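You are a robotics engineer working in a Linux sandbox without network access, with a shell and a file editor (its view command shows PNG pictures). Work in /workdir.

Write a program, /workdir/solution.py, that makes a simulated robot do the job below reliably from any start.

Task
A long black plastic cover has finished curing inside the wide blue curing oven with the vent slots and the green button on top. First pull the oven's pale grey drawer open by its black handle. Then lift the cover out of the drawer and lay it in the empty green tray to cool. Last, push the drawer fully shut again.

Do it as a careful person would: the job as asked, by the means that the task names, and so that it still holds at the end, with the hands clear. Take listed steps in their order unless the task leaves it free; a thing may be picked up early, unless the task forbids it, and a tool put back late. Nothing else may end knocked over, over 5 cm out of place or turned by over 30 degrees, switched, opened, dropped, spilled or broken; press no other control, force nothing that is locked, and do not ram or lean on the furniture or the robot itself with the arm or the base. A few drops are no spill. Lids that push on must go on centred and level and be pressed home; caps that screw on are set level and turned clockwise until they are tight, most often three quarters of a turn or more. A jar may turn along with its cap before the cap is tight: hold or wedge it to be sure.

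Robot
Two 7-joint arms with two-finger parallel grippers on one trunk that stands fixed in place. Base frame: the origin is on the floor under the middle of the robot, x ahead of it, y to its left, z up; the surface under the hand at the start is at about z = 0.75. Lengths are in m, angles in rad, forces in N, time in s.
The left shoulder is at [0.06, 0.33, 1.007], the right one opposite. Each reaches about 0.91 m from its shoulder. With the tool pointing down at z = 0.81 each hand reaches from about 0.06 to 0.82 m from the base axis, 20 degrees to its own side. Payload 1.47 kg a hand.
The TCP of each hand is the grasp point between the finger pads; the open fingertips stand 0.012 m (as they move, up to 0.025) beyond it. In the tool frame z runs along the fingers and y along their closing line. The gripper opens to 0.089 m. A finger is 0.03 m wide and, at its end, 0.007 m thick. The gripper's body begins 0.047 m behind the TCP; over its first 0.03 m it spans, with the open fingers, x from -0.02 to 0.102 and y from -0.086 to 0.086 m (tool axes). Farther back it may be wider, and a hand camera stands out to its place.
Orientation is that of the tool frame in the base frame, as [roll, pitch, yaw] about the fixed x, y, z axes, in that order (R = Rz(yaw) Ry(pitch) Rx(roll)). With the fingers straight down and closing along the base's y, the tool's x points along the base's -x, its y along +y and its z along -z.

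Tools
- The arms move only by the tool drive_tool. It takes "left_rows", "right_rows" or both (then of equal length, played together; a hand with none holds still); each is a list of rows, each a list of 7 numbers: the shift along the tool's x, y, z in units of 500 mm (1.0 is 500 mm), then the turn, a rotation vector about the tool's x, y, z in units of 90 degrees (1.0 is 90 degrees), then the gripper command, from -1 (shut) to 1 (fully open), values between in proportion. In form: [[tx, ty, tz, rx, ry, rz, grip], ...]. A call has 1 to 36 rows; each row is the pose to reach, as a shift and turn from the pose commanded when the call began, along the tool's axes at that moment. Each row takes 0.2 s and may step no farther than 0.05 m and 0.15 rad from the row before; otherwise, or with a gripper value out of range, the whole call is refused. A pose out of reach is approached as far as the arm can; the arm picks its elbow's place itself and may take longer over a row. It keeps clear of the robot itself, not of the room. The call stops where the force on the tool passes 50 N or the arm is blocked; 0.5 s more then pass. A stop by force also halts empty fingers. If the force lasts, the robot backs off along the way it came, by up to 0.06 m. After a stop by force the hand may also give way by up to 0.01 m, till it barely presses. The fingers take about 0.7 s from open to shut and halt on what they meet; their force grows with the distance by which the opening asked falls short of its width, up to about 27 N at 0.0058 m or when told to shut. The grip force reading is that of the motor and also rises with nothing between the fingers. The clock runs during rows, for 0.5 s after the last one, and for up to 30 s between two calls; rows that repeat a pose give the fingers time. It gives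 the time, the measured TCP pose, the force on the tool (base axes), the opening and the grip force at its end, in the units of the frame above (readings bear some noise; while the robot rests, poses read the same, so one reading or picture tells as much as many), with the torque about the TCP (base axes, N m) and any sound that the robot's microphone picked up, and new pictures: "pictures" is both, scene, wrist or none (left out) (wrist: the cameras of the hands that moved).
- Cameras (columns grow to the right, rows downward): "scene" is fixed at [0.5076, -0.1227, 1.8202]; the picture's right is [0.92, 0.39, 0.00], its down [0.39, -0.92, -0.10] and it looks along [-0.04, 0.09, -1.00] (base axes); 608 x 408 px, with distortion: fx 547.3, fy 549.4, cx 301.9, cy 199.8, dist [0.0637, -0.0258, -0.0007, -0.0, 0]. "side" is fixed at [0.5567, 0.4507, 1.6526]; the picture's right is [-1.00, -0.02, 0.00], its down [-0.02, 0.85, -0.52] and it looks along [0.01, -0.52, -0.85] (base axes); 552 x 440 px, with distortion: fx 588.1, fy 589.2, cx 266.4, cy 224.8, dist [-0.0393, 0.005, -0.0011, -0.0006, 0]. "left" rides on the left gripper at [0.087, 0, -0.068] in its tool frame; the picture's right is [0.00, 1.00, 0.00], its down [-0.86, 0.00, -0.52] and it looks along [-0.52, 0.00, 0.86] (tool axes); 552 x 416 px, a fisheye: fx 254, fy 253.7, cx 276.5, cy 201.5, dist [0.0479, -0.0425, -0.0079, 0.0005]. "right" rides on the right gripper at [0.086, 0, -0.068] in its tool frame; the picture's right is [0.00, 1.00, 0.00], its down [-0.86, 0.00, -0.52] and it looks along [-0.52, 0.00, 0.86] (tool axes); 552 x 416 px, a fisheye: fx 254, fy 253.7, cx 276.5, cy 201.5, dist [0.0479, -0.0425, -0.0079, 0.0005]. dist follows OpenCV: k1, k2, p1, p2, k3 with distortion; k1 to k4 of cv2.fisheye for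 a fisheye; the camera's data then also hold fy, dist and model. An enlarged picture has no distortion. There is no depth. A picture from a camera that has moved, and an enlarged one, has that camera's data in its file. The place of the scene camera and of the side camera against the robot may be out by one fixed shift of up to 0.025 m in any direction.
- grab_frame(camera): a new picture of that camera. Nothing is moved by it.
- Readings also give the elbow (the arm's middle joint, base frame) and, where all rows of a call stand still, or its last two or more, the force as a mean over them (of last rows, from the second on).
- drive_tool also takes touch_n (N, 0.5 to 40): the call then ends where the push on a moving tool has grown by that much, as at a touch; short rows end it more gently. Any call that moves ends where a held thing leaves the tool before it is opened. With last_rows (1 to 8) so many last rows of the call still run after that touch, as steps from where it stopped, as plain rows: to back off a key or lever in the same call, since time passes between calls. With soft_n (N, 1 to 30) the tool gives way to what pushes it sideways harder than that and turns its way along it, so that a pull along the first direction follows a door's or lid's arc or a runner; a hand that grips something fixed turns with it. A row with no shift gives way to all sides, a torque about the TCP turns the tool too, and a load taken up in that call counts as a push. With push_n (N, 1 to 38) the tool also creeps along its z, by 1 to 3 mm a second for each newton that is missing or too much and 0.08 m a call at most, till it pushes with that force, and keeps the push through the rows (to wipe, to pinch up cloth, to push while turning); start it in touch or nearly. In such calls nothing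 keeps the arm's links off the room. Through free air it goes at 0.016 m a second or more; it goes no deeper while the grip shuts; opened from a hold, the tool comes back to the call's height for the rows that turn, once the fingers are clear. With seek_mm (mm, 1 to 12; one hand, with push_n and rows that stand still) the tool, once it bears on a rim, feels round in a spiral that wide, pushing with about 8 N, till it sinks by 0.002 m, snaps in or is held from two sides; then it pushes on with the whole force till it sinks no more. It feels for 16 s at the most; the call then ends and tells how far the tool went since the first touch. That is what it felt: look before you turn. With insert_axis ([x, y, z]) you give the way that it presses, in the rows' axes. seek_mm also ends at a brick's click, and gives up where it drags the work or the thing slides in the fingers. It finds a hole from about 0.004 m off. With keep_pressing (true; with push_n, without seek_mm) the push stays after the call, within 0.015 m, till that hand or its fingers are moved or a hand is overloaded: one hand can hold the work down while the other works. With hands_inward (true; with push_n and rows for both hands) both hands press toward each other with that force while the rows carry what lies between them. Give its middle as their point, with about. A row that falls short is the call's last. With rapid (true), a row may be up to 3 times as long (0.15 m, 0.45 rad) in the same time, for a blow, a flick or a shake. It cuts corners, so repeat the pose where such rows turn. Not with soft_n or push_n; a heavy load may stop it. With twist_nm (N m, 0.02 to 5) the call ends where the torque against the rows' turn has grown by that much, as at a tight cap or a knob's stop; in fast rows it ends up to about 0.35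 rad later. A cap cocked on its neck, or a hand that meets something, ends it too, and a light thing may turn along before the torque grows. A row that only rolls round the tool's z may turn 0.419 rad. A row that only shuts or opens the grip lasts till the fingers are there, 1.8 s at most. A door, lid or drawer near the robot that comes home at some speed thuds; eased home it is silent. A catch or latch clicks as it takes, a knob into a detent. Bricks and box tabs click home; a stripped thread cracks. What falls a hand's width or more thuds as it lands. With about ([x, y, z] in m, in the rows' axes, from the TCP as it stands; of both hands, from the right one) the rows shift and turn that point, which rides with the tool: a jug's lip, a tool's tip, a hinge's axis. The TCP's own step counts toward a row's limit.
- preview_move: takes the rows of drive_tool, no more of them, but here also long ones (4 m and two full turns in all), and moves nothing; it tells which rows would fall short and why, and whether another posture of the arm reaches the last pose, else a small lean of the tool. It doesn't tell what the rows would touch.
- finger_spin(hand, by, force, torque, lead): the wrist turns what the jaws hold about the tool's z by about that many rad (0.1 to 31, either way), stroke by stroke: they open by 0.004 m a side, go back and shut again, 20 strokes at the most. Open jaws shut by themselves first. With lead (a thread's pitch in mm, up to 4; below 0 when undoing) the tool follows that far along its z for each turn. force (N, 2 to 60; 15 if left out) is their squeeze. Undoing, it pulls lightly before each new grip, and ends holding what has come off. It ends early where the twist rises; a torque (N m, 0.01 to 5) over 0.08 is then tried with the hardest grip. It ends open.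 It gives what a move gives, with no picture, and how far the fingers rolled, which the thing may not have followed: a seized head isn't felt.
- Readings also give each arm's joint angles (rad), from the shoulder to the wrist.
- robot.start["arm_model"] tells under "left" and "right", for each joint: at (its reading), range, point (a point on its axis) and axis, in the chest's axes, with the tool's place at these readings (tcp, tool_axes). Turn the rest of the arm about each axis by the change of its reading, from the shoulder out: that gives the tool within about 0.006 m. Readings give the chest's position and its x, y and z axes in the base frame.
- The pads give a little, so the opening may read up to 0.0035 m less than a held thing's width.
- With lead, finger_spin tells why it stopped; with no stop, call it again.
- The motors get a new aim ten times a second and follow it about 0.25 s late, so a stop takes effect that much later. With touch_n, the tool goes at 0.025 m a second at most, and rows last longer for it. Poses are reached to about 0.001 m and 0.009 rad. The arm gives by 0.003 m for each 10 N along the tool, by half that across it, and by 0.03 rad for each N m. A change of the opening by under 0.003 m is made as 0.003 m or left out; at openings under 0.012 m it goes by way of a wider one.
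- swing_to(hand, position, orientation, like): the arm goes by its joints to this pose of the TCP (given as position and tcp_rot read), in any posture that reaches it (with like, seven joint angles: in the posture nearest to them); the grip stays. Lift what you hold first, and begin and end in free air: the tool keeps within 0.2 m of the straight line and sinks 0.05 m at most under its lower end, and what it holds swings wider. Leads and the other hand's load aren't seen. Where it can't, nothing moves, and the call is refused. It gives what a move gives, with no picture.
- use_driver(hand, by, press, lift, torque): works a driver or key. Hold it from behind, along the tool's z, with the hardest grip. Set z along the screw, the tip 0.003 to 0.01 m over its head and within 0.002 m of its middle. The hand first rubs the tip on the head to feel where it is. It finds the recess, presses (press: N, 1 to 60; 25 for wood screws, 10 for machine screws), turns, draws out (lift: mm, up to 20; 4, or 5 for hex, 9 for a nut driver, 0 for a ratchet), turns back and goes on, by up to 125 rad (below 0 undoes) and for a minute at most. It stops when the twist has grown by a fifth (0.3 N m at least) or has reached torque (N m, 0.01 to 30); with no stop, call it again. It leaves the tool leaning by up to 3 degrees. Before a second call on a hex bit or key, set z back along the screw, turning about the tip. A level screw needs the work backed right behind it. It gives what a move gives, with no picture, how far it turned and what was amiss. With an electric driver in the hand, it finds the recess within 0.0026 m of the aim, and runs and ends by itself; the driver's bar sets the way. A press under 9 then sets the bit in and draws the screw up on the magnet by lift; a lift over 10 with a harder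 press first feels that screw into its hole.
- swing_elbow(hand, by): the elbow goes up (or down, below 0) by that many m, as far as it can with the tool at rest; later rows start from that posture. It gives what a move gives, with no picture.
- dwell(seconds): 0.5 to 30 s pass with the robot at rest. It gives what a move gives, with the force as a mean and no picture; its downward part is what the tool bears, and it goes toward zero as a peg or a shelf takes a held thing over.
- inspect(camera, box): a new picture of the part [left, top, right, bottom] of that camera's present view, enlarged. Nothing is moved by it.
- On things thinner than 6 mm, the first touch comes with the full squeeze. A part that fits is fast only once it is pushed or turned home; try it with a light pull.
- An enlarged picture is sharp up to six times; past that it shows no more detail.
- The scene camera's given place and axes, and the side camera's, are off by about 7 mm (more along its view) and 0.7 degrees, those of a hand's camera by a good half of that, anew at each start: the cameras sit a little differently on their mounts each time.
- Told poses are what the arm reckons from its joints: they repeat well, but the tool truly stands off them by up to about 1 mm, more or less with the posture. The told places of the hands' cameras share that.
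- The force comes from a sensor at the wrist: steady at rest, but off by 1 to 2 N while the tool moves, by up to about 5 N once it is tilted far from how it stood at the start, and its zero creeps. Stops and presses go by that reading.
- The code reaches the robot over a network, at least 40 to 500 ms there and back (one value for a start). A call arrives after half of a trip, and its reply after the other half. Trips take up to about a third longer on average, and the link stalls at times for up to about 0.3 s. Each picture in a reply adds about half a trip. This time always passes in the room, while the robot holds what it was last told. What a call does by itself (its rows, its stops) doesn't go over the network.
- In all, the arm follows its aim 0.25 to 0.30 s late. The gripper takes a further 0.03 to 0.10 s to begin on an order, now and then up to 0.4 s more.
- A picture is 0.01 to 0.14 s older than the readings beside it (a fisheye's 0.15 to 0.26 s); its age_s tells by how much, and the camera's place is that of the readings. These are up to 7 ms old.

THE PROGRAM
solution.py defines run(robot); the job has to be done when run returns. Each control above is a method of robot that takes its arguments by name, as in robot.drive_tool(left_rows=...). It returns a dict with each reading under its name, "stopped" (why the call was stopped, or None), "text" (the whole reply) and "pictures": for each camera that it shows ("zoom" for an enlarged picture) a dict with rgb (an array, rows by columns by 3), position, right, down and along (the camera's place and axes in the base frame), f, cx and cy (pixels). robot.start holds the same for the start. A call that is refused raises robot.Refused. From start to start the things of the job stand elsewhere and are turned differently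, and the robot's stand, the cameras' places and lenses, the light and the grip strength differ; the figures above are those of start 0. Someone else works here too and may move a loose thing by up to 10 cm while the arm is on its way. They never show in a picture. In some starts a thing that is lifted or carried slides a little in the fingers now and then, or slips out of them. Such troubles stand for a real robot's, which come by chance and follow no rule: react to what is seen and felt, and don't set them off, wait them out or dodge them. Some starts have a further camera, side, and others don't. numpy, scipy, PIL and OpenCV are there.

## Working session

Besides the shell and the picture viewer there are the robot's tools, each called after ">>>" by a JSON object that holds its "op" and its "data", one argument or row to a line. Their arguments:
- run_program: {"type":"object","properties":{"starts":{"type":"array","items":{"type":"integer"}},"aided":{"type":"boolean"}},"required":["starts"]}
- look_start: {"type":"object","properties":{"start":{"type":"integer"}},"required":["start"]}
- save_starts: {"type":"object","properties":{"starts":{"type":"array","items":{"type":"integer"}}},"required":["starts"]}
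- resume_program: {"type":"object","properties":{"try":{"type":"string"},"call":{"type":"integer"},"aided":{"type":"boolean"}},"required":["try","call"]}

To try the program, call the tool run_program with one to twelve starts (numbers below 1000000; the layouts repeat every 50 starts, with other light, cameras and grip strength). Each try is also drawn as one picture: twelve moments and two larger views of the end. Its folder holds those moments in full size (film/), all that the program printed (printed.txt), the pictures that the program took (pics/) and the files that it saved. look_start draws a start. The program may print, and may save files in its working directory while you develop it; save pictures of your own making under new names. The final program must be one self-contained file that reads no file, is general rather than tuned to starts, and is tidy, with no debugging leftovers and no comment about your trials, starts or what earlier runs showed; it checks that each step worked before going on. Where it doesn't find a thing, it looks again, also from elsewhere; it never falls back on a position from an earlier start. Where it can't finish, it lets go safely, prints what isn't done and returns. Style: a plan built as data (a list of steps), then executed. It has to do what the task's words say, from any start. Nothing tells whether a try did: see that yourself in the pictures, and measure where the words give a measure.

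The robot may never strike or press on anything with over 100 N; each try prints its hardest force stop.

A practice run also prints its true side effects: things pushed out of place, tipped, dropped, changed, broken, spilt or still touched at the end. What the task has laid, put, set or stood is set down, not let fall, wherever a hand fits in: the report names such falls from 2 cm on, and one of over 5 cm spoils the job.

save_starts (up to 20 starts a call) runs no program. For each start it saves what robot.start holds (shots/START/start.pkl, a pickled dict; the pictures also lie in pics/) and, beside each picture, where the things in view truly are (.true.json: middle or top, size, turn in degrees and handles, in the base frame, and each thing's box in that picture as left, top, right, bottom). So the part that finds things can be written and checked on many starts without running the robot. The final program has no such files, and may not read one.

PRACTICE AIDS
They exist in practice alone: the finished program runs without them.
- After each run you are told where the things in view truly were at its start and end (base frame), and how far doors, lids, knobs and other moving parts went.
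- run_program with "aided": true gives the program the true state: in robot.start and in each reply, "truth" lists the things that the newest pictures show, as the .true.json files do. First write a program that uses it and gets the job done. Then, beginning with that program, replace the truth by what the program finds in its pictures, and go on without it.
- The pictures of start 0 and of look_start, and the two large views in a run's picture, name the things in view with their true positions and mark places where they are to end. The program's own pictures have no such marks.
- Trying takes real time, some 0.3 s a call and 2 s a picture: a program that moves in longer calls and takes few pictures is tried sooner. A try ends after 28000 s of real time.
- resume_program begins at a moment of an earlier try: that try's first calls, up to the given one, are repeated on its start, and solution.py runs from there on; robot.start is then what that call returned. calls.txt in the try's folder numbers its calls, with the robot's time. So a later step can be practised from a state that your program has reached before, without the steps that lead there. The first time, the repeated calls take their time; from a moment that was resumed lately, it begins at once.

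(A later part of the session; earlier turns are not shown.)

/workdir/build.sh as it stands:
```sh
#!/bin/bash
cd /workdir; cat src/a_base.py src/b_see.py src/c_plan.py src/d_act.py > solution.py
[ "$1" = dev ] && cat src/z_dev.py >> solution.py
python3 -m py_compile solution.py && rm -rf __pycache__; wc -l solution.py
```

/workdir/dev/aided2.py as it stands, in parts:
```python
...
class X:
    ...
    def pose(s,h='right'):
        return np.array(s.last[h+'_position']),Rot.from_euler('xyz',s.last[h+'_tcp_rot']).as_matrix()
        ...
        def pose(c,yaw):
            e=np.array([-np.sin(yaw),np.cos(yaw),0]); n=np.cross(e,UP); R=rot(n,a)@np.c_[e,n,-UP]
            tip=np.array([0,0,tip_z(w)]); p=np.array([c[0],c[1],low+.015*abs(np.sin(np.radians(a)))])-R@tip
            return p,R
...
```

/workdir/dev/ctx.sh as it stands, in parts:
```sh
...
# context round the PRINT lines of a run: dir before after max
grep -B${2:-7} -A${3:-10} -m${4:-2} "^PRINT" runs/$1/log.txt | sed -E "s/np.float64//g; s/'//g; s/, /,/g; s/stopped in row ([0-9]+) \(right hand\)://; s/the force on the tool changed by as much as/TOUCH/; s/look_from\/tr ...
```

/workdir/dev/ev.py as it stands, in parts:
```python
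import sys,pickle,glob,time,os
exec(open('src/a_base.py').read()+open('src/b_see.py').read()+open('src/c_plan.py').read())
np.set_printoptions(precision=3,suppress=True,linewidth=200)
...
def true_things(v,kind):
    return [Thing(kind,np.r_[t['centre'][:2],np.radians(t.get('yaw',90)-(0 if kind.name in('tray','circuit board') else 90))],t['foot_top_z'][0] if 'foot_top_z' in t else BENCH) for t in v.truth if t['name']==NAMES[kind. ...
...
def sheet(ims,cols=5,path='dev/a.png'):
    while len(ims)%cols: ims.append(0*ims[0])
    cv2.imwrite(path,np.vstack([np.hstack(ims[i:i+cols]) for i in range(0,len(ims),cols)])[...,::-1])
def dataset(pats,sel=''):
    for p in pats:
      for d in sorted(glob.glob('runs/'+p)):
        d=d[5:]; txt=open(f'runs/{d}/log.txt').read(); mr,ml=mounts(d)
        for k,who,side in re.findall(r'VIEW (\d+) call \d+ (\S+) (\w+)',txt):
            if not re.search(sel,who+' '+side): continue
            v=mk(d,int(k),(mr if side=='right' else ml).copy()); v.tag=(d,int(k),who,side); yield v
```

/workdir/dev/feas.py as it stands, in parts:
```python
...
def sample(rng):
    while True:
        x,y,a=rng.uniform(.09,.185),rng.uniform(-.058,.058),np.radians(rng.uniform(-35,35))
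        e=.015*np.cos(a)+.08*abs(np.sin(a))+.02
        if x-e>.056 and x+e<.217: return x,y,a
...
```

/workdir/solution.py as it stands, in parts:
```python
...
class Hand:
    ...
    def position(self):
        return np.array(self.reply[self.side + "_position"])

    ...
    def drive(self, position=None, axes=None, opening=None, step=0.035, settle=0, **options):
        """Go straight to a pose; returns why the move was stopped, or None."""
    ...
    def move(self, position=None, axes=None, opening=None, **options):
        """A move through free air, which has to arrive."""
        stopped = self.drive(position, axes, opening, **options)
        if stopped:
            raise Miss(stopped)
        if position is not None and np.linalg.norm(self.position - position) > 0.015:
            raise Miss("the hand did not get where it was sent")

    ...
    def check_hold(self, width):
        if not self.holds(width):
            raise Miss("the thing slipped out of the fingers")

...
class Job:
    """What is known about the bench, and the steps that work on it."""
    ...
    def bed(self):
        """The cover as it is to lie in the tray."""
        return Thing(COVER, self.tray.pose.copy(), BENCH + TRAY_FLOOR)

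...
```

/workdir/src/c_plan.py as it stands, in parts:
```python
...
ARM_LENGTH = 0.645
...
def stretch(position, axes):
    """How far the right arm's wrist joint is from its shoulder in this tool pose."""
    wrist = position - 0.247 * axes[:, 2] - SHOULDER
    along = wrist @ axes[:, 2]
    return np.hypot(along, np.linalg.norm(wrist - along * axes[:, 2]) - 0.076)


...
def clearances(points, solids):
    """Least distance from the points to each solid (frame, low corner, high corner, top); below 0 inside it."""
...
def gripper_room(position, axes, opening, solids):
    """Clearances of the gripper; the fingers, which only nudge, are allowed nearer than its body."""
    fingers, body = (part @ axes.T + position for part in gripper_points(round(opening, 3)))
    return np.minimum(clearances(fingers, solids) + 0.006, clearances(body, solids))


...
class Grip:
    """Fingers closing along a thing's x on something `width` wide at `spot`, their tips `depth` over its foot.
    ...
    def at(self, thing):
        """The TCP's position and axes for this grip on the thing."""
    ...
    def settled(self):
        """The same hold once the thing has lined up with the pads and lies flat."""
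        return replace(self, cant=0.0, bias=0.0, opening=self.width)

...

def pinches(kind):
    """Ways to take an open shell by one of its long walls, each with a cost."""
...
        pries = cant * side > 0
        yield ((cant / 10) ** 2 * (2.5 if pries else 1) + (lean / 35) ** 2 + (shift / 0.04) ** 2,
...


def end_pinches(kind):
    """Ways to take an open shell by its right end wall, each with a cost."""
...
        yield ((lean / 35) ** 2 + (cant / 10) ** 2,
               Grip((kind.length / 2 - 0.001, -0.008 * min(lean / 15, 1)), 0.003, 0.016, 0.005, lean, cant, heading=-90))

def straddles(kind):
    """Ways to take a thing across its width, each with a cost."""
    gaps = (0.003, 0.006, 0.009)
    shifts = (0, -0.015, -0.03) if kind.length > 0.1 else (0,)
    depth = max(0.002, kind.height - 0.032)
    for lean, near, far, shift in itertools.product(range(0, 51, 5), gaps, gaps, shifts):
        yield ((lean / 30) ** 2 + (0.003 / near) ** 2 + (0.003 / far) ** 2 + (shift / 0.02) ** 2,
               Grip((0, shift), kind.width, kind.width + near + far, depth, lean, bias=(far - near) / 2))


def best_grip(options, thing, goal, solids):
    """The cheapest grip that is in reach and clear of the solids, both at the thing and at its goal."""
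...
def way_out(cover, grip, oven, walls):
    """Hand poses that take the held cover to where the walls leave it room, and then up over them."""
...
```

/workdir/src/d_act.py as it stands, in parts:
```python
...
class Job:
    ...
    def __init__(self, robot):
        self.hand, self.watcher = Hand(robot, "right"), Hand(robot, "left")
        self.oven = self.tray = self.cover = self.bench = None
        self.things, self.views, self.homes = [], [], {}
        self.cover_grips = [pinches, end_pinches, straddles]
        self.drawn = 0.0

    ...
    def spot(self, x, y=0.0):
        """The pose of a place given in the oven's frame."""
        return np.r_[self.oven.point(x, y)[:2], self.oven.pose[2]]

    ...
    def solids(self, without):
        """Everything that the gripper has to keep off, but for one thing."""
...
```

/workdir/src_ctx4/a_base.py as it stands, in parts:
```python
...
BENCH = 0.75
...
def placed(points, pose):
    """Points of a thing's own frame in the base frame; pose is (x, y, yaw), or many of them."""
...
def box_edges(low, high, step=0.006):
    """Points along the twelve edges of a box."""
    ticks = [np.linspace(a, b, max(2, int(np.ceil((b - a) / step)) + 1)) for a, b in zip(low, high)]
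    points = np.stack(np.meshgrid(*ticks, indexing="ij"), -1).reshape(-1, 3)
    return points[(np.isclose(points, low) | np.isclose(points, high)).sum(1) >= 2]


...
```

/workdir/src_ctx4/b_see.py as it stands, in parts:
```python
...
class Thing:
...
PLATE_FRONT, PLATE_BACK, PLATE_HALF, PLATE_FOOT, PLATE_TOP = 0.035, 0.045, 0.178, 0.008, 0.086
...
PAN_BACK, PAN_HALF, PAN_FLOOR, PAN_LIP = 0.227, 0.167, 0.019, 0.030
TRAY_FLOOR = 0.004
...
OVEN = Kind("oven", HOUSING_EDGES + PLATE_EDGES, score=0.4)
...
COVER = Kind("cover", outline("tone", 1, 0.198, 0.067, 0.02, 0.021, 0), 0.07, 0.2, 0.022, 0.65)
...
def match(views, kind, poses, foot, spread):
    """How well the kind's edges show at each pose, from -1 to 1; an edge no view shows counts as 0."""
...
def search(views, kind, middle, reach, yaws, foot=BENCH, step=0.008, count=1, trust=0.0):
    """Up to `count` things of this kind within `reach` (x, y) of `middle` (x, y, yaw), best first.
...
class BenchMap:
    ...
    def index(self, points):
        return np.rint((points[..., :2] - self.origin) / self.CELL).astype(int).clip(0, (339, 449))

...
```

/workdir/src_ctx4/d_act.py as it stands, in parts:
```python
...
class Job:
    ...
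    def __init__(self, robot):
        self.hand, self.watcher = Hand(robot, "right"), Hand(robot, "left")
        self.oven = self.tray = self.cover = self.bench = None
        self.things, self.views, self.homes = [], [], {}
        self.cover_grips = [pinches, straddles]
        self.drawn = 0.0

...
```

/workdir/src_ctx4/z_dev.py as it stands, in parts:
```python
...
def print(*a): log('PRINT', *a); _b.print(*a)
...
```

```bash
cd /workdir && for d in 020_start77 020_start62; do grep -A26 -m1 "^GRIP Grip" runs/$d/log.txt | sed -E "s/np.float64//g; s/'//g; s/, /,/g; s/look_from\/travel\///" | cut -c1-170; echo; done; cat > dev/tmp.py <<'EOF'
exec(open('dev/ev.py').read())
ims=[]
for v in dataset(['020_*'],'lay_in_tray|take/look'):
    ims.append((255*(v.rgb/255.)**.7).astype(np.uint8))
sheet(ims[0::2]+ims[1::2],3)
EOF
python3 dev/tmp.py
```

```text
GRIP Grip(spot=(0.099,-0.008),width=0.003,opening=0.016,depth=0.005,lean=(32.5),cant=0,bias=0.0,heading=-90) (0.616,0.0093) 0.1s
  27 65.1 move_cover/take/move [0.8316,-0.1506,0.9127] F [0.6,-1.0,-0.3] w 0.0885  
VIEW 8 call 28 move_cover/take/look_from/view right
SEARCH move_cover/take/sight cover 1  [(0.92,0)] 0.1s
FIT [(cover,[0.8603,-0.0532,-0.0416],[0.3,-1.2,-0.4])] []
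  29 67.2 move_cover/take/move [0.8478,-0.1519,0.9134] F [0.7,-1.2,-0.4] w 0.0159  
  30 69.0 move_cover/take/move [0.8476,-0.1525,0.8527] F [0.7,-1.2,-0.7] w 0.0159  
  31 71.7 move_cover/take/feel [0.8478,-0.1516,0.8033] F [0.4,-1.1,-0.3] w 0.0159  
  32 73.2 move_cover/take/move [0.8478,-0.1515,0.8035] F [0.5,-1.2,-0.2] w 0.0027  
  33 74.8 move_cover/lift_out/carry/move [0.8476,-0.1515,0.8229] F [0.6,-1.1,-1.1] w 0.0033  
  34 76.2 move_cover/lift_out/carry/move [0.8322,-0.1511,0.8228] F [1.1,-1.2,-1.4] w 0.0033  
  35 80.3 move_cover/lift_out/carry/move [0.833,-0.1527,0.9056] F [0.5,-1.1,-1.3] w 0.0033  
  36 84.2 move_cover/lay_in_tray/carry/move [0.4336,0.0497,0.9052] F [0.8,-1.2,-1.4] w 0.0033  
VIEW 9 call 37 move_cover/lay_in_tray/view left
SEARCH move_cover/lay_in_tray/sight tray 1  [(0.48,1)] 0.6s
FIT [(tray,[0.443,0.1484,0.0014],[-0.0,-1.6,0.1])] []
  38 86.6 move_cover/lay_in_tray/set_down/carry/move [0.4346,0.049,0.8329] F [0.4,-1.2,-1.1] w 0.0033  
  39 89.7 move_cover/lay_in_tray/set_down/feel [0.4351,0.0497,0.7884] F [0.8,-1.1,-0.1] w 0.0027 stopped in row 12 (right hand): the force on the tool changed by as much 
  40 91.2 move_cover/lay_in_tray/set_down/move [0.4347,0.0504,0.7885] F [0.6,-1.2,-0.2] w 0.0201  
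  41 93.5 move_cover/lay_in_tray/set_down/move [0.4345,0.05,0.8976] F [0.4,-1.0,-0.6] w 0.0201  
  42 97.5 move_cover/find_cover/look_down/move [0.4439,0.0788,0.9798] F [0.6,-1.4,-0.2] w 0.0888  
VIEW 10 call 43 move_cover/find_cover/look_down/look_from/view right
SEARCH move_cover/find_cover cover 1  [(0.98,1)] 0.5s
FIT [(cover,[0.4429,0.1494,-0.0039],[0.9,1.4,-0.2])] []
VIEW 11 call 44 move_cover/view right
VIEW 12 call 45 move_cover/view left
SEARCH move_cover/sight tray 2  [(0.56,0)] 1.1s

GRIP Grip(spot=(0.099,-0.008),width=0.003,opening=0.016,depth=0.005,lean=(20.0),cant=0,bias=0.0,heading=-90) (0.593,0.0141) 0.0s
  27 62.8 move_cover/take/move [0.7843,-0.2474,0.9122] F [-0.1,-0.3,0.0] w 0.0884  
VIEW 8 call 28 move_cover/take/look_from/view right
SEARCH move_cover/take/sight cover 1  [(0.9,0)] 0.1s
FIT [(cover,[0.8239,-0.1506,-0.2138],[0.9,0.4,-0.3])] []
  29 64.1 move_cover/take/move [0.8009,-0.2467,0.9125] F [-0.1,0.0,0.2] w 0.0159  
  30 65.6 move_cover/take/move [0.8009,-0.2464,0.8529] F [-0.4,-0.1,0.2] w 0.0159  
  31 68.4 move_cover/take/feel [0.8006,-0.2471,0.8027] F [-0.1,-0.3,0.3] w 0.0159  
  32 69.8 move_cover/take/move [0.8006,-0.2468,0.8026] F [-0.1,-0.2,0.4] w 0.003  
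  33 71.5 move_cover/lift_out/carry/move [0.8005,-0.2465,0.823] F [-0.3,-0.3,-0.6] w 0.0033  
  34 72.4 move_cover/lift_out/carry/move [0.8009,-0.2467,0.8225] F [0.2,0.1,-0.5] w 0.0033  
  35 76.5 move_cover/lift_out/carry/move [0.8013,-0.2468,0.9043] F [-0.2,-0.2,-0.7] w 0.0033  
  36 80.1 move_cover/lay_in_tray/carry/move [0.4157,-0.0946,0.903] F [0.1,-0.3,-0.6] w 0.0033  
VIEW 9 call 37 move_cover/lay_in_tray/view left
SEARCH move_cover/lay_in_tray/sight tray 1  [(0.5,2)] 0.6s
FIT [(tray,[0.4181,0.0062,0.0044],[-1.9,2.2,0.2])] []
  38 82.3 move_cover/lay_in_tray/set_down/carry/move [0.4158,-0.0926,0.832] F [-0.3,-0.1,-0.3] w 0.0033  
  39 84.9 move_cover/lay_in_tray/set_down/feel [0.4162,-0.093,0.7943] F [-0.4,-0.4,1.0] w 0.003 stopped in row 10 (right hand): the force on the tool changed by as much a
  40 86.1 move_cover/lay_in_tray/set_down/feel [0.4162,-0.0925,0.7935] F [-0.6,0.0,-0.1] w 0.003 stopped in row 3 (right hand): the force on the tool changed by as much a
  41 87.9 move_cover/lay_in_tray/set_down/move [0.4162,-0.0926,0.7935] F [-0.5,-0.1,0.2] w 0.02  
  42 90.0 move_cover/lay_in_tray/set_down/move [0.4158,-0.0925,0.8973] F [-0.6,0.0,0.1] w 0.02  
  43 93.9 move_cover/find_cover/look_down/move [0.4187,-0.0634,0.98] F [-0.4,0.3,0.0] w 0.0888  
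VIEW 10 call 44 move_cover/find_cover/look_down/look_from/view right
SEARCH move_cover/find_cover cover 1  [(1.0,0)] 0.5s
FIT [(cover,[0.4166,0.0063,0.0053],[-0.4,0.3,0.3])] []
VIEW 11 call 45 move_cover/view right
VIEW 12 call 46 move_cover/view left
```

View /workdir/dev/a.png

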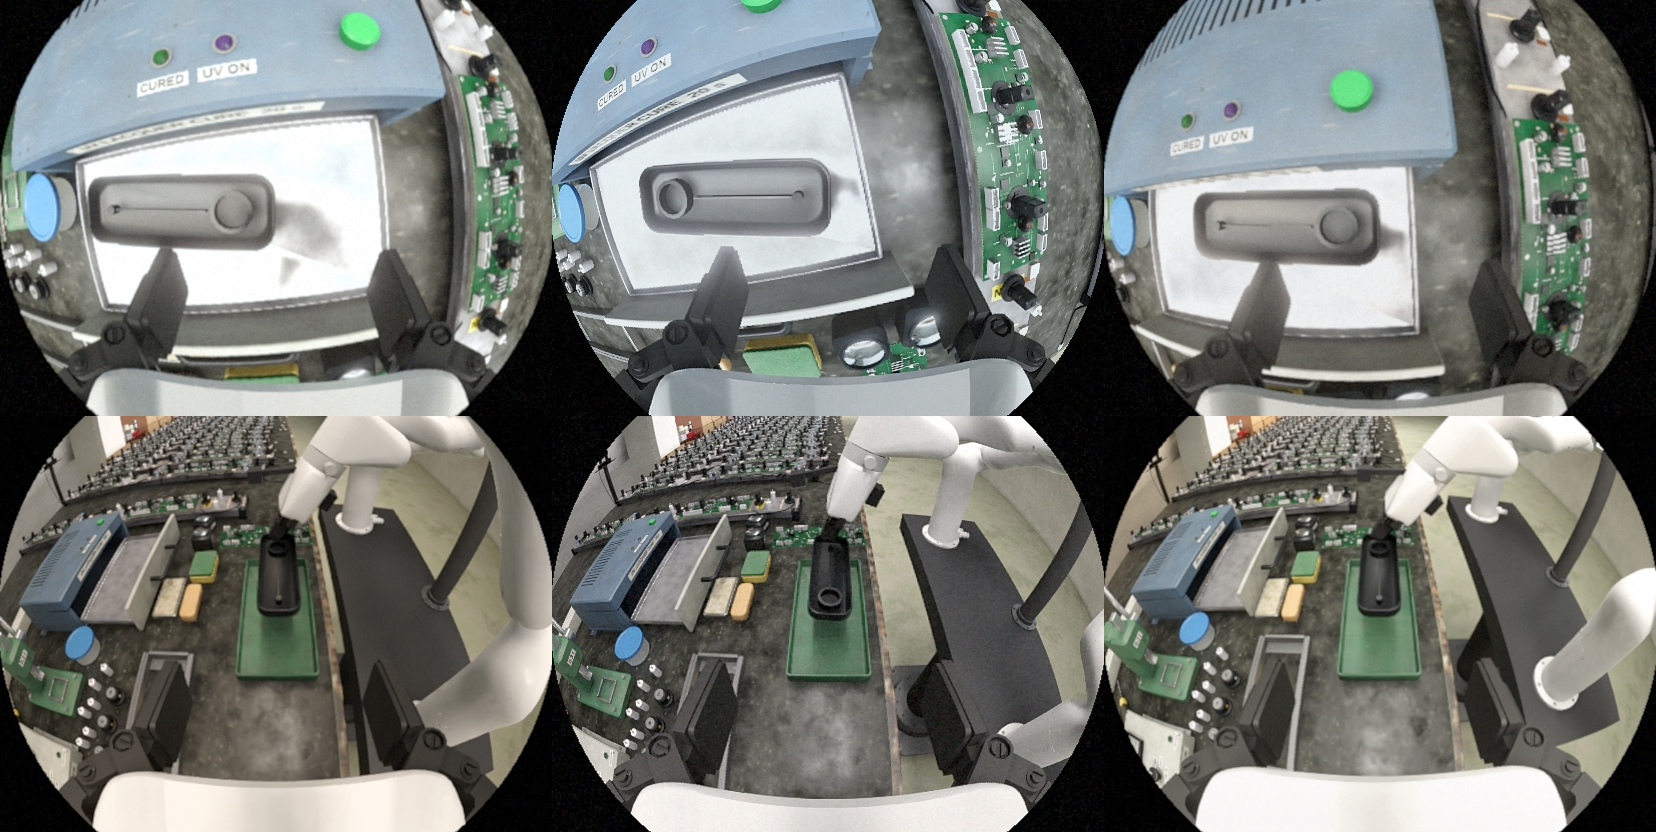

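```bash
cd /workdir && python3 - <<'EOF'
p='src/c_plan.py'; s=open(p).read()
a=s.index("def pinches(kind):"); b=s.index("def straddles(kind):")
s=s[:a]+'''def pinches(kind):
    """Ways to take an open shell by one of its long walls or by its right end wall, each with a cost."""
    for side, lean, cant, shift in itertools.product((-1, 1), range(-20, 56, 5), np.arange(-15, 23, 2.5), (-0.03, 0, 0.02)):
        pries = cant * side > 0
        yield ((cant / 10) ** 2 * (2.5 if pries else 1) + (lean / 35) ** 2 + (shift / 0.04) ** 2,
               Grip((side * (kind.width / 2 - 0.001), shift), 0.003, 0.019, 0.005, lean, cant))
    for lean, cant in itertools.product(np.arange(0, 51, 2.5), (0, -5, -10)):
        yield (3 + (cant / 7) ** 2 + (lean / 35) ** 2,
               Grip((kind.length / 2 - 0.001, -0.008 * min(lean / 15, 1)), 0.003, 0.016, 0.005, lean, cant, heading=-90))


'''+s[b:]
open(p,'w').write(s)
p='src/d_act.py'; s=open(p).read()
s=s.replace("self.cover_grips = [pinches, end_pinches, straddles]","self.cover_grips = [pinches, straddles]")
open(p,'w').write(s)
EOF
cat > dev/feas2.py <<'EOF'
exec(open('dev/feas.py').read().split("if __name__")[0])
import collections
O=list(pinches(COVER))
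for H,drawn in [((0.853,-.02),.156),((0.853,-.02),.168),((0.853,-.12),.156),((.803,-.02),.156),((.753,-.07),.156),((.803,-.07),.145)]:
    oven=Thing(OVEN,np.r_[H,0.]); goal=Thing(COVER,np.r_[H[0]-.41,H[1]+.17,0],BENCH+TRAY_FLOOR)
    rng=np.random.default_rng(1); C=collections.Counter()
    walls=[solids(oven,drawn)[0],(oven, (-1, -PLATE_HALF), (PLATE_BACK - drawn, PLATE_HALF), PLATE_TOP + 0.001)]
    print(H,drawn)
    for x,y,a in [sample(rng) for _ in range(50)]:
        c=Thing(COVER,np.r_[H[0]+x-drawn,H[1]+y,a],BENCH+PAN_FLOOR)
        g=best_grip(O,c,goal,solids(oven,drawn))
        if not g: print('  none %.3f %+.3f %+3d'%(x,y,np.degrees(a))); C['none']+=1; continue
        C['E' if g.heading else 'NF'[g.spot[0]>0]+('+' if g.cant>16 else '')]+=1
        (low,ax),(high,tl)=way_out(c,g,oven,walls)
        p0,a0=g.settled().at(c); held=(placed(box_edges((-.035,-.09,0),(.035,.09,.022),.02)+c.foot*Z,c.pose)-p0)@a0
        rv=Rotation.from_matrix(ax.T@tl).as_rotvec(); rm=[];st=[]
        for t in np.linspace(0,1,10):
            P=low+t*(high-low); A=ax@Rotation.from_rotvec(t*rv).as_matrix()
            rm.append((min(clearances(held@A.T+P,walls)),min(gripper_room(P,A,.003,walls)))); st.append(stretch(P,A))
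        rm=np.min(rm,0)
        if rm.min()<.004 or max(st)>ARM_LENGTH: print('  way %.3f %+.3f %+3d'%(x,y,np.degrees(a)),g.spot,g.lean,g.cant,rm,round(max(st),3))
    print('  ',dict(C),flush=True)
EOF
OMP_NUM_THREADS=1 timeout 570 python3 dev/feas2.py
```

```text
(0.853, -0.02) 0.156
  none 0.146 -0.028 +23
  none 0.141 -0.006 +32
   {'F': 7, 'E': 41, 'none': 2}
(0.853, -0.02) 0.168
   {'F': 7, 'E': 43}
(0.853, -0.12) 0.156
   {'F': 8, 'N+': 4, 'E': 37, 'N': 1}
(0.803, -0.02) 0.156
   {'F': 10, 'N': 20, 'E': 20}
(0.753, -0.07) 0.156
   {'N': 36, 'F': 11, 'E': 3}
(0.803, -0.07) 0.145
  way 0.151 +0.052 -10 (-0.034, 0.02) 40 0.0 [0.003 0.008] 0.642
   {'N': 22, 'F': 7, 'E': 20, 'N+': 1}
```

```bash
cd /workdir && ./build.sh dev && cat >> solution.py <<'EOF'
_lay = Job.lay_in_tray
_DONE = []
def _drop(self, grip):
    if not _DONE:
        _DONE.append(1)
        hand = self.hand; p, a = grip.settled().at(self.bed()); p[2] = hand.position[2]
        f = {0.753: 1.0, 0.803: 0.55, 0.853: 0.8}[min((0.753, 0.803, 0.853), key=lambda h: abs(h - self.oven.pose[0]))]
        hand.move(hand.position + f * (p - hand.position), a)
        hand.drive(opening=0.02, settle=2); hand.drive(opening=0, settle=2); hand.check_hold(grip.width)
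    _lay(self, grip)
Job.lay_in_tray = _drop
EOF
```

```text
1184 solution.py
```

>>> {"op": "run_program", "data": {
  "starts": [109,102,112],
  "aided": true
}}

```text
start 109: the program ran to its end; ended at 115 s after 56 calls; force stops 0; side effects: none; picture: runs/021_start109/film.png
truly, at the start (base frame, m): curing box drawer middle [0.838, -0.07, 0.784], slid to 0.0 (shut 0.0, open 0.17); black yoke cover middle [0.91, -0.027, 0.78], turned -97.0 degrees; green pass tray top [0.32, 0.06, 0.754], turned 0.0 degrees; lamp head middle [0.53, -0.19, 0.778], turned -82.0 degrees; driver board middle [0.352, -0.23, 0.762], turned -88.0 degrees; lamp head middle [0.54, -0.265, 0.778], turned -100.0 degrees; sponge middle [0.505, -0.085, 0.765]; board brush middle [0.51, 0.04, 0.767], turned -90.0 degrees; green pass tray middle [0.32, 0.06, 0.765], turned 0.0 degrees; alcohol pad middle [0.576, 0.01, 0.757], turned -90.0 degrees; white-dot hub bearing middle [0.64, 0.265, 0.775], slid to 0.0 (shut 0.0, open 0.007); white-dot spindle hub middle [0.64, 0.265, 0.761], turned -90.0 degrees; white spacer middle [0.678, 0.212, 0.768], turned -90.0 degrees; yellow-dot hub bearing middle [0.645, 0.325, 0.775], slid to 0.0 (shut 0.0, open 0.007); white spacer middle [0.699, 0.249, 0.768], turned -90.0 degrees; yellow-dot spindle hub middle [0.645, 0.325, 0.761], turned -90.0 degrees
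truly, at the end (base frame, m): curing box drawer middle [0.838, -0.07, 0.784], slid to -0.0 (shut 0.0, open 0.17); black yoke cover middle [0.307, 0.069, 0.765], turned -95.0 degrees; green pass tray top [0.32, 0.06, 0.754], turned 0.0 degrees; lamp head middle [0.54, -0.265, 0.778], turned -100.0 degrees; lamp head middle [0.53, -0.19, 0.778], turned -82.0 degrees; driver board middle [0.352, -0.23, 0.762], turned -88.0 degrees; sponge middle [0.505, -0.085, 0.765]; lamp head middle [0.525, 0.495, 0.778], turned -84.0 degrees; lamp head middle [0.52, 0.565, 0.778], turned -84.0 degrees; curing box start button middle [0.84, -0.19, 0.88], slid to -0.0 (shut 0.0, open 0.004); board brush middle [0.51, 0.04, 0.767], turned -90.0 degrees; alcohol pad middle [0.576, 0.01, 0.757], turned -90.0 degrees; lamp head middle [0.615, 0.485, 0.778], turned -87.0 degrees; red-dot hub bearing middle [0.64, 0.385, 0.775], slid to 0.0 (shut 0.0, open 0.007); green pass tray middle [0.32, 0.06, 0.765], turned 0.0 degrees; motor lead middle [0.335, -0.638, 0.764]
truly, parts that move: curing box drawer slides from 0 (shut) to 170 (open) mm: 0 at the start, 0 to 170 on the way, -0 at the end; white-dot hub bearing slides from 0 (shut) to 7 (open) mm: 0 at the start, 0 to 0 on the way, 0 at the end; yellow-dot hub bearing slides from 0 (shut) to 7 (open) mm: 0 at the start, 0 to 0 on the way, 0 at the end; motor pinion turns from 0 (shut) to 360 (open) degrees: -0 at the start, -0 to -0 on the way, -0 at the end; red-dot hub bearing slides from 0 (shut) to 7 (open) mm: 0 at the start, 0 to 0 on the way, 0 at the end; curing box start button slides from 0 (shut) to 4 (open) mm: -0 at the start, -0 to -0 on the way, -0 at the end; press ram slides from 0 (shut) to 50 (open) mm: 0 at the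 start, 0 to 0 on the way, 0 at the end; press lever turns from 0 (shut) to 110 (open) degrees: -0 at the start, -0 to -0 on the way, -0 at the end
lay the cover in the green tray: the thing slipped out of the fingers

start 102: the program ran to its end; ended at 120 s after 52 calls; force stops 0; side effects: none; picture: runs/021_start102/film.png
truly, at the start (base frame, m): curing box drawer middle [0.888, -0.07, 0.784], slid to 0.0 (shut 0.0, open 0.17); black yoke cover middle [0.925, -0.082, 0.78], turned -74.0 degrees; green pass tray top [0.332, 0.1, 0.754], turned 0.0 degrees; board brush middle [0.522, 0.08, 0.767], turned -90.0 degrees; green pass tray middle [0.332, 0.1, 0.765], turned 0.0 degrees; alcohol pad middle [0.588, 0.05, 0.757], turned -90.0 degrees; driver board middle [0.364, -0.19, 0.762], turned -88.0 degrees; lamp head middle [0.542, -0.15, 0.778], turned -82.0 degrees; lamp head middle [0.552, -0.225, 0.778], turned -100.0 degrees; white-dot hub bearing middle [0.69, 0.265, 0.775], slid to 0.0 (shut 0.0, open 0.007); white-dot spindle hub middle [0.69, 0.265, 0.761], turned -90.0 degrees; sponge middle [0.517, -0.045, 0.765]; yellow-dot hub bearing middle [0.695, 0.325, 0.775], slid to 0.0 (shut 0.0, open 0.007); yellow-dot spindle hub middle [0.695, 0.325, 0.761], turned -90.0 degrees; white spacer middle [0.728, 0.212, 0.768], turned -90.0 degrees; red-dot hub bearing middle [0.69, 0.385, 0.775], slid to 0.0 (shut 0.0, open 0.007)
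truly, at the end (base frame, m): curing box drawer middle [0.718, -0.07, 0.784], slid to 0.1698 (shut 0.0, open 0.17); black yoke cover middle [0.57, -0.006, 0.785], turned -86.0 degrees; green pass tray top [0.332, 0.1, 0.754], turned 0.0 degrees; lamp head middle [0.542, -0.15, 0.778], turned -82.0 degrees; alcohol pad middle [0.588, 0.05, 0.757], turned -90.0 degrees; sponge middle [0.515, -0.048, 0.765]; board brush middle [0.521, 0.08, 0.767], turned -90.0 degrees; lamp head middle [0.552, -0.225, 0.778], turned -100.0 degrees; curing box start button middle [0.89, -0.19, 0.88], slid to -0.0 (shut 0.0, open 0.004); lid middle [0.815, 0.165, 0.791], turned -90.0 degrees; parts tub middle [0.815, 0.165, 0.771], turned -90.0 degrees; white spacer middle [0.728, 0.212, 0.768], turned -90.0 degrees; white-dot hub bearing middle [0.69, 0.265, 0.775], slid to 0.0 (shut 0.0, open 0.007); white spacer middle [0.749, 0.249, 0.768], turned -90.0 degrees; white-dot spindle hub middle [0.69, 0.265, 0.761], turned -90.0 degrees; press ram middle [0.85, 0.28, 0.915], slid to 0.0 (shut 0.0, open 0.05)
truly, parts that move: curing box drawer slides from 0 (shut) to 170 (open) mm: 0 at the start, 0 to 170 on the way, 169.8 at the end; white-dot hub bearing slides from 0 (shut) to 7 (open) mm: 0 at the start, 0 to 0 on the way, 0 at the end; yellow-dot hub bearing slides from 0 (shut) to 7 (open) mm: 0 at the start, 0 to 0 on the way, 0 at the end; red-dot hub bearing slides from 0 (shut) to 7 (open) mm: 0 at the start, 0 to 0 on the way, 0 at the end; motor pinion turns from 0 (shut) to 360 (open) degrees: -0 at the start, -0 to -0 on the way, -0 at the end; curing box start button slides from 0 (shut) to 4 (open) mm: -0 at the start, -0 to -0 on the way, -0 at the end; press ram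 slides from 0 (shut) to 50 (open) mm: 0 at the start, 0 to 0 on the way, 0 at the end; press lever turns from 0 (shut) to 110 (open) degrees: -0 at the start, -0 to -0 on the way, -0 at the end
lay the cover in the green tray: the thing slipped out of the fingers
lay the cover in the green tray: the cover was not found
Not done: lay the cover in the green tray
Not done: push the drawer shut
Not done: take the hand clear

start 112: the program ran to its end; ended at 183 s after 74 calls; force stops 0; side effects: none; picture: runs/021_start112/film.png
truly, at the start (base frame, m): curing box drawer middle [0.938, -0.12, 0.784], slid to 0.0 (shut 0.0, open 0.17); black yoke cover middle [0.993, -0.151, 0.78], turned 78.0 degrees; green pass tray top [0.42, 0.004, 0.754], turned 0.0 degrees; driver board middle [0.452, -0.286, 0.762], turned -88.0 degrees; lamp head middle [0.63, -0.246, 0.778], turned -82.0 degrees; lamp head middle [0.64, -0.321, 0.778], turned -100.0 degrees; sponge middle [0.605, -0.141, 0.765]; green pass tray middle [0.42, 0.004, 0.765], turned 0.0 degrees; board brush middle [0.61, -0.016, 0.767], turned -90.0 degrees; alcohol pad middle [0.676, -0.046, 0.757], turned -90.0 degrees; white-dot hub bearing middle [0.74, 0.215, 0.775], slid to 0.0 (shut 0.0, open 0.007); white-dot spindle hub middle [0.74, 0.215, 0.761], turned -90.0 degrees; yellow-dot hub bearing middle [0.745, 0.275, 0.775], slid to 0.0 (shut 0.0, open 0.007); yellow-dot spindle hub middle [0.745, 0.275, 0.761], turned -90.0 degrees; lamp head middle [0.625, 0.445, 0.778], turned -84.0 degrees; white spacer middle [0.778, 0.162, 0.768], turned -90.0 degrees
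truly, at the end (base frame, m): curing box drawer middle [0.938, -0.12, 0.784], slid to -0.0 (shut 0.0, open 0.17); black yoke cover middle [0.419, 0.006, 0.765], turned 90.0 degrees; green pass tray top [0.42, 0.004, 0.754], turned 0.0 degrees; driver board middle [0.452, -0.286, 0.762], turned -88.0 degrees; lamp head middle [0.63, -0.246, 0.778], turned -82.0 degrees; lamp head middle [0.64, -0.321, 0.778], turned -100.0 degrees; sponge middle [0.605, -0.141, 0.765]; lamp head middle [0.625, 0.445, 0.778], turned -84.0 degrees; green pass tray middle [0.42, 0.004, 0.765], turned 0.0 degrees; board brush middle [0.61, -0.016, 0.767], turned -90.0 degrees; lamp head middle [0.62, 0.515, 0.778], turned -84.0 degrees; alcohol pad middle [0.676, -0.046, 0.757], turned -90.0 degrees; lamp head middle [0.715, 0.435, 0.778], turned -87.0 degrees; red-dot hub bearing middle [0.74, 0.335, 0.775], slid to 0.0 (shut 0.0, open 0.007); yellow-dot hub bearing middle [0.745, 0.275, 0.775], slid to 0.0 (shut 0.0, open 0.007)
truly, parts that move: curing box drawer slides from 0 (shut) to 170 (open) mm: 0 at the start, 0 to 170 on the way, -0 at the end; white-dot hub bearing slides from 0 (shut) to 7 (open) mm: 0 at the start, 0 to 0 on the way, 0 at the end; yellow-dot hub bearing slides from 0 (shut) to 7 (open) mm: 0 at the start, 0 to 0 on the way, 0 at the end; motor pinion turns from 0 (shut) to 360 (open) degrees: -0 at the start, -0 to -0 on the way, -0 at the end; curing box start button slides from 0 (shut) to 4 (open) mm: -0 at the start, -0 to -0 on the way, -0 at the end; press ram slides from 0 (shut) to 50 (open) mm: 0 at the start, 0 to 0 on the way, 0 at the end; press lever turns from 0 (shut) to 110 (open) degrees: -0 at the start, -0 to -0 on the way, -0 at the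 end; red-dot hub bearing slides from 0 (shut) to 7 (open) mm: 0 at the start, 0 to 0 on the way, 0 at the end
lay the cover in the green tray: the thing slipped out of the fingers
```

```bash
cd /workdir && for d in 021_start102 021_start112; do grep -A70 -m1 "^PRINT" runs/$d/log.txt | grep -E "SEARCH|FIT|GRIP|PRINT|feel" | sed -E "s/np.float64//g; s/'//g; s/, /,/g; s/look_from\/travel\///" | cut -c1-170; echo; done; cat > dev/tmp.py <<'EOF'
exec(open('dev/ev.py').read())
ims=[(255*(v.rgb/255.)**.7).astype(np.uint8) for v in dataset(['021_start102'],'find_cover')][1:]+[(255*(v.rgb/255.)**.7).astype(np.uint8) for v in dataset(['021_start112'],'find_cover')][1:2]
sheet(ims,3)
EOF
python3 dev/tmp.py
```

```text
PRINT lay the cover in the green tray: the thing slipped out of the fingers
SEARCH move_cover/find_cover cover 1 NONE [(0.59,22)] 1.2s
SEARCH move_cover/find_cover cover 2 NONE [(0.44,354)] 2.2s
SEARCH move_cover/find_cover cover 2 NONE [(0.44,311)] 1.9s
SEARCH move_cover/find_cover cover 2 NONE [(0.3,289)] 0.8s
SEARCH move_cover/find_cover cover 2 NONE [(0.33,257)] 0.8s
PRINT lay the cover in the green tray: the cover was not found
PRINT Not done: lay the cover in the green tray
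PRINT Not done: push the drawer shut
PRINT Not done: take the hand clear

PRINT lay the cover in the green tray: the thing slipped out of the fingers
SEARCH move_cover/find_cover cover 1  [(0.9,2)] 0.6s
FIT [(cover,[0.5257,-0.0316,-0.0027],[-1.3,0.4,-0.2])] []
GRIP Grip(spot=(0.034,0),width=0.003,opening=0.019,depth=0.005,lean=0,cant=(0.0),bias=0.0,heading=0.0) (0.507,0.0153) 0.2s
SEARCH move_cover/take/sight cover 1  [(0.81,1)] 0.1s
FIT [(cover,[0.5267,-0.0305,0.0005],[-0.3,1.5,0.0])] []
  48 117.8 move_cover/take/feel [0.5627,-0.031,0.7841] F [-0.2,0.1,0.0] w 0.0185  
SEARCH move_cover/_drop/lay_in_tray/sight tray 1  [(0.43,2)] 0.7s
FIT [(tray,[0.4185,0.0069,0.0037],[-1.5,2.9,0.2])] []
  55 135.1 move_cover/_drop/lay_in_tray/set_down/feel [0.4521,0.0079,0.7892] F [-0.5,-0.1,0.3] w 0.0028 stopped in row 10 (right hand): the force on the tool changed by a
SEARCH move_cover/find_cover cover 1  [(0.98,1)] 0.6s
FIT [(cover,[0.42,0.0074,-0.0024],[1.0,1.4,-0.1])] []
SEARCH move_cover/sight tray 2  [(0.54,2)] 1.4s
FIT [(tray,[0.4196,0.0058,-0.0005],[-0.4,1.8,-0.0])] []
SEARCH shut_drawer/look_at_drawer drawer 1  [(0.82,1)] 0.1s
FIT [(drawer,[0.6837,-0.119,-0.0023],[0.7,1.0,-0.1])] []
  68 167.4 shut_drawer/feel [0.8604,-0.1187,0.8368] F [-0.4,0.1,0.2] w 0.0  
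  69 169.1 shut_drawer/feel [0.8669,-0.1195,0.8359] F [-1.5,-0.1,0.5] w 0.0 stopped in row 4 (right hand): the force on the tool changed by as much as  [heard: click]
SEARCH shut_drawer/look_at_drawer drawer 1  [(0.94,0)] 0.1s
FIT [(drawer,[0.8531,-0.1202,0.0009],[0.1,-0.2,0.1])] []
```

View /workdir/dev/a.png

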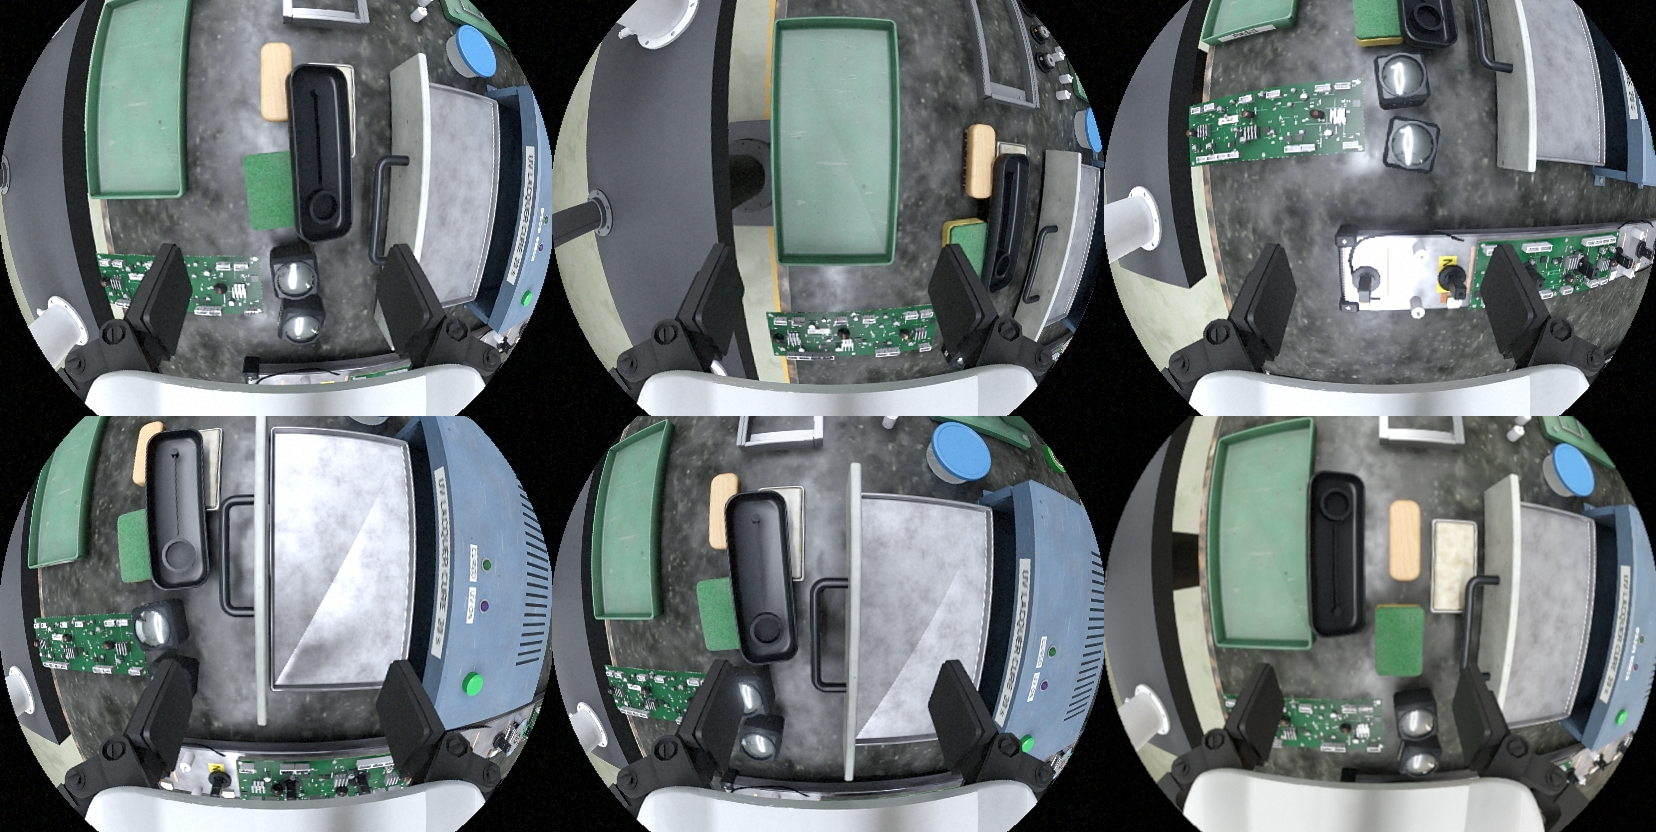

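```bash
cd /workdir && grep -l -E "left the tool|slipped" runs/*/printed.txt runs/*/log.txt 2>/dev/null | cut -d/ -f2 | sort -u | tr '\n' ' '; echo; for f in $(grep -l "left the tool" runs/*/log.txt); do echo $f; grep -B2 "left the tool" $f | grep -v PRINT | sed -E "s/stopped in row ([0-9]+).*/ROW \1/" | cut -c1-130 | head -8; done; cat > dev/tmp.py <<'EOF'
exec(open('dev/ev.py').read())
V=list(dataset(['021_start102'],'find_cover'))[1:]
T=true_things(V[0],COVER)[0]; print([t for t in V[0].truth if 'yoke' in t['name']])
for vs in ([0],[0,1],[0,3,4],[3,4]):
  views=[V[i] for i in vs]
  for foot in (.004,.016,.028,.04):
    r=search(views,replace(COVER,score=-1),np.r_[T.pose[:2]+.03,0],(.06,.06),range(-100,80,10),BENCH+foot)[0]
    print(vs,foot,(r.pose-T.pose)[:2]*1e3,round(np.mean([match(views,COVER,r.pose[None],r.foot,x)[0] for x in (.0015,.004)]),2))
EOF
OMP_NUM_THREADS=1 python3 dev/tmp.py
```

```text
005_start21 006_start15 008_start15 008_start23 009_start21 015_start56 015_start76 015_start79 016_start76 016_start79 019_start62 021_start102 021_start109 021_start112 
runs/006_start15/log.txt
shift 0
lift1b t 39.5 p [0.6953, -0.1177, 0.8253] rot [-3.056, 0.0, 1.62] F [0.2, -0.2, -0.9] w 0.0028 17.2 q [0.696, 1.091, -0.798, 0.981
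     lift2 t 40.9 p [0.6908, -0.1184, 0.867] rot [-3.058, 0.0, 1.628] F [0.0, -0.5, -0.2] w 0.0 15.1 q [0.716, 1.044, -0.853, 0.96
runs/008_start15/log.txt
     l0down t 28.0 p [0.5403, -0.3089, 0.7971] rot [-3.138, -0.004, 1.394] F [0.4, -0.3, 0.1] w 0.076 0.0 q [0.756, 0.405, -0.726,
     l0grip t 29.9 p [0.5404, -0.3089, 0.7975] rot [-3.14, -0.004, 1.394] F [-0.5, -0.4, 0.4] w 0.056 19.9 q [0.756, 0.401, -0.724
     l0lift t 31.6 p [0.5395, -0.3103, 0.8403] rot [3.14, 0.002, 1.403] F [0.1, 0.1, -0.2] w 0.0 15.0 q [0.841, 0.305, -0.826, 2.1
runs/008_start23/log.txt
     paddown t 62.0 p [0.7209, -0.0111, 0.7924] rot [3.141, -0.524, 1.572] F [0.0, -0.7, 0.6] w 0.0803 0.2 q [0.466, 1.073, -0.278
     padgrip t 63.8 p [0.7198, -0.0109, 0.7924] rot [-3.142, -0.524, 1.569] F [-0.5, 0.2, 0.8] w 0.0 21.9 q [0.468, 1.068, -0.278,
     padlift t 64.7 p [0.7196, -0.0113, 0.8015] rot [-3.14, -0.522, 1.569] F [0.0, -0.3, -0.2] w 0.0 21.5 q [0.468, 1.052, -0.279,
runs/009_start21/log.txt
     down t 64.9 p [0.686, 0.0919, 0.7851] rot [-3.14, -0.435, 1.571] F [-0.2, -0.4, 0.5] w 0.08 0.9 q [0.592, 1.15, -0.208, 0.874
     grip t 66.6 p [0.6867, 0.0918, 0.7928] rot [3.137, -0.436, 1.569] F [-3.4, -2.9, 9.7] w 0.0 22.0 q [0.597, 1.131, -0.211, 0.8
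     lift t 67.9 p [0.6852, 0.0918, 0.8082] rot [-3.14, -0.433, 1.573] F [0.2, -0.1, -0.5] w 0.0 20.8 q [0.593, 1.112, -0.211, 0.8
runs/015_start56/log.txt
  133 259.7 put_back/shift/take/move [0.3911, -0.4957, 0.7975] F [0.4, 0.5, 0.0] w 0.056  
ROUTE lamp head [ 0.3906 -0.4987 -0.2231] (array([ 0.6689, -0.2758]), array([ 0.3906, -0.2758]), np.float32(0.04))
  134 261.4 put_back/shift/carry/move [0.3921, -0.4962, 0.8373] F [0.7, 0.0, -0.2] w 0.0225 ROW 4
runs/015_start76/log.txt
ROUTE lamp head [ 0.6609 -0.1512  0.1351] (array([ 0.4776, -0.1023]), array([ 0.5693, -0.1267]), np.float32(0.04))
  61 108.0 set_aside/shift/carry/move [0.6613, -0.1478, 0.8364] F [1.1, 0.6, -2.1] w 0.0563  
  62 108.7 set_aside/shift/carry/move [0.6514, -0.1453, 0.8372] F [0.1, 0.3, -0.1] w 0.0 ROW 1
--
  146 255.7 put_back/shift/take/move [0.3892, -0.4496, 0.7958] F [-0.2, 0.1, 0.2] w 0.056  
ROUTE lamp head [ 0.3887 -0.4494 -0.1883] (array([ 0.6722, -0.2272]), array([ 0.3887, -0.2272]), np.float32(0.04))
  147 257.6 put_back/shift/carry/move [0.3888, -0.4494, 0.8358] F [0.2, 0.1, 0.2] w 0.0 ROW 4
runs/015_start79/log.txt
  57 101.2 set_aside/shift/take/move [0.6163, -0.1467, 0.7969] F [0.3, 0.2, -0.1] w 0.056  
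ROUTE lamp head [ 0.6145 -0.1501  0.1322] (array([ 0.3078, -0.1018]), array([ 0.4611, -0.1259]), np.float32(0.04))
  58 102.9 set_aside/shift/carry/move [0.6151, -0.1471, 0.8366] F [-0.2, -0.5, -0.1] w 0.0223 ROW 4
--
ROUTE lamp head [ 0.2911 -0.1015  0.1248] (array([ 0.616 , -0.1499]), array([ 0.4536, -0.1257]), np.float32(0.04))
  126 220.9 put_back/shift/carry/move [0.291, -0.0991, 0.8369] F [0.4, -0.1, -0.8] w 0.056  
  127 223.1 put_back/shift/carry/move [0.4192, -0.1167, 0.8368] F [-0.2, -0.1, 0.6] w 0.0 ROW 8
runs/016_start76/log.txt
  42 78.5 set_aside/shift/take/move [0.6698, -0.2301, 0.8006] F [-0.5, 0.7, 0.2] w 0.056  
ROUTE lamp head [ 0.6707 -0.2254 -0.179 ] (array([0.7173, 0.1557]), array([ 0.7173, -0.2254]), np.float32(0.071))
  43 80.4 set_aside/shift/carry/move [0.6692, -0.2296, 0.8605] F [-0.5, 0.8, -0.2] w 0.0007 ROW 7
runs/016_start79/log.txt
  27 53.1 set_aside/shift/carry/move [0.663, 0.0533, 0.8457] F [0.0, -0.3, -1.3] w 0.0599  
  28 56.6 set_aside/shift/carry/move [0.4844, -0.1387, 0.8442] F [0.0, -0.3, -1.3] w 0.0599  
  29 58.2 set_aside/shift/carry/move [0.4164, -0.217, 0.8443] F [-0.1, -0.3, -0.1] w 0.0 ROW 6
runs/019_start62/log.txt
  33 72.4 move_cover/lift_out/carry/move [0.8389, -0.1594, 0.8251] F [-0.2, -0.7, 1.2] w 0.0044  
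  34 73.3 move_cover/lift_out/carry/move [0.8396, -0.1581, 0.8256] F [0.0, -0.9, 1.9] w 0.0044  
  35 74.8 move_cover/lift_out/carry/move [0.8397, -0.1587, 0.8514] F [-0.2, -0.5, 0.6] w 0.0 ROW 6
[{'name': 'black yoke cover', 'centre': [0.57, -0.006, 0.785], 'size': [0.2, 0.07, 0.022], 'yaw': -86.0, 'tilt': 17, 'foot_top_z': [0.76, 0.81]}]
[0] 0.004 [2.  9.2] 0.63
[0] 0.016 [0.6 1.4] 0.96
[0] 0.028 [-1.4  0.6] 0.85
[0] 0.04 [-4.2 -6.6] 0.65
[0, 1] 0.004 [ 3.4 -4.4] 0.56
[0, 1] 0.016 [0.6 0.6] 0.81
[0, 1] 0.028 [-1.4  1.4] 0.71
[0, 1] 0.04 [-22.   -6.8] 0.5
[0, 3, 4] 0.004 [-9.4 74.6] 0.41
[0, 3, 4] 0.016 [-0.2  1.4] 0.84
[0, 3, 4] 0.028 [0.4 1.4] 0.61
[0, 3, 4] 0.04 [10.  -4.6] 0.52
[3, 4] 0.004 [-9.4 74. ] 0.53
[3, 4] 0.016 [1.4 2.6] 0.8
[3, 4] 0.028 [4.8 0.2] 0.71
[3, 4] 0.04 [10.  -3.8] 0.63
```

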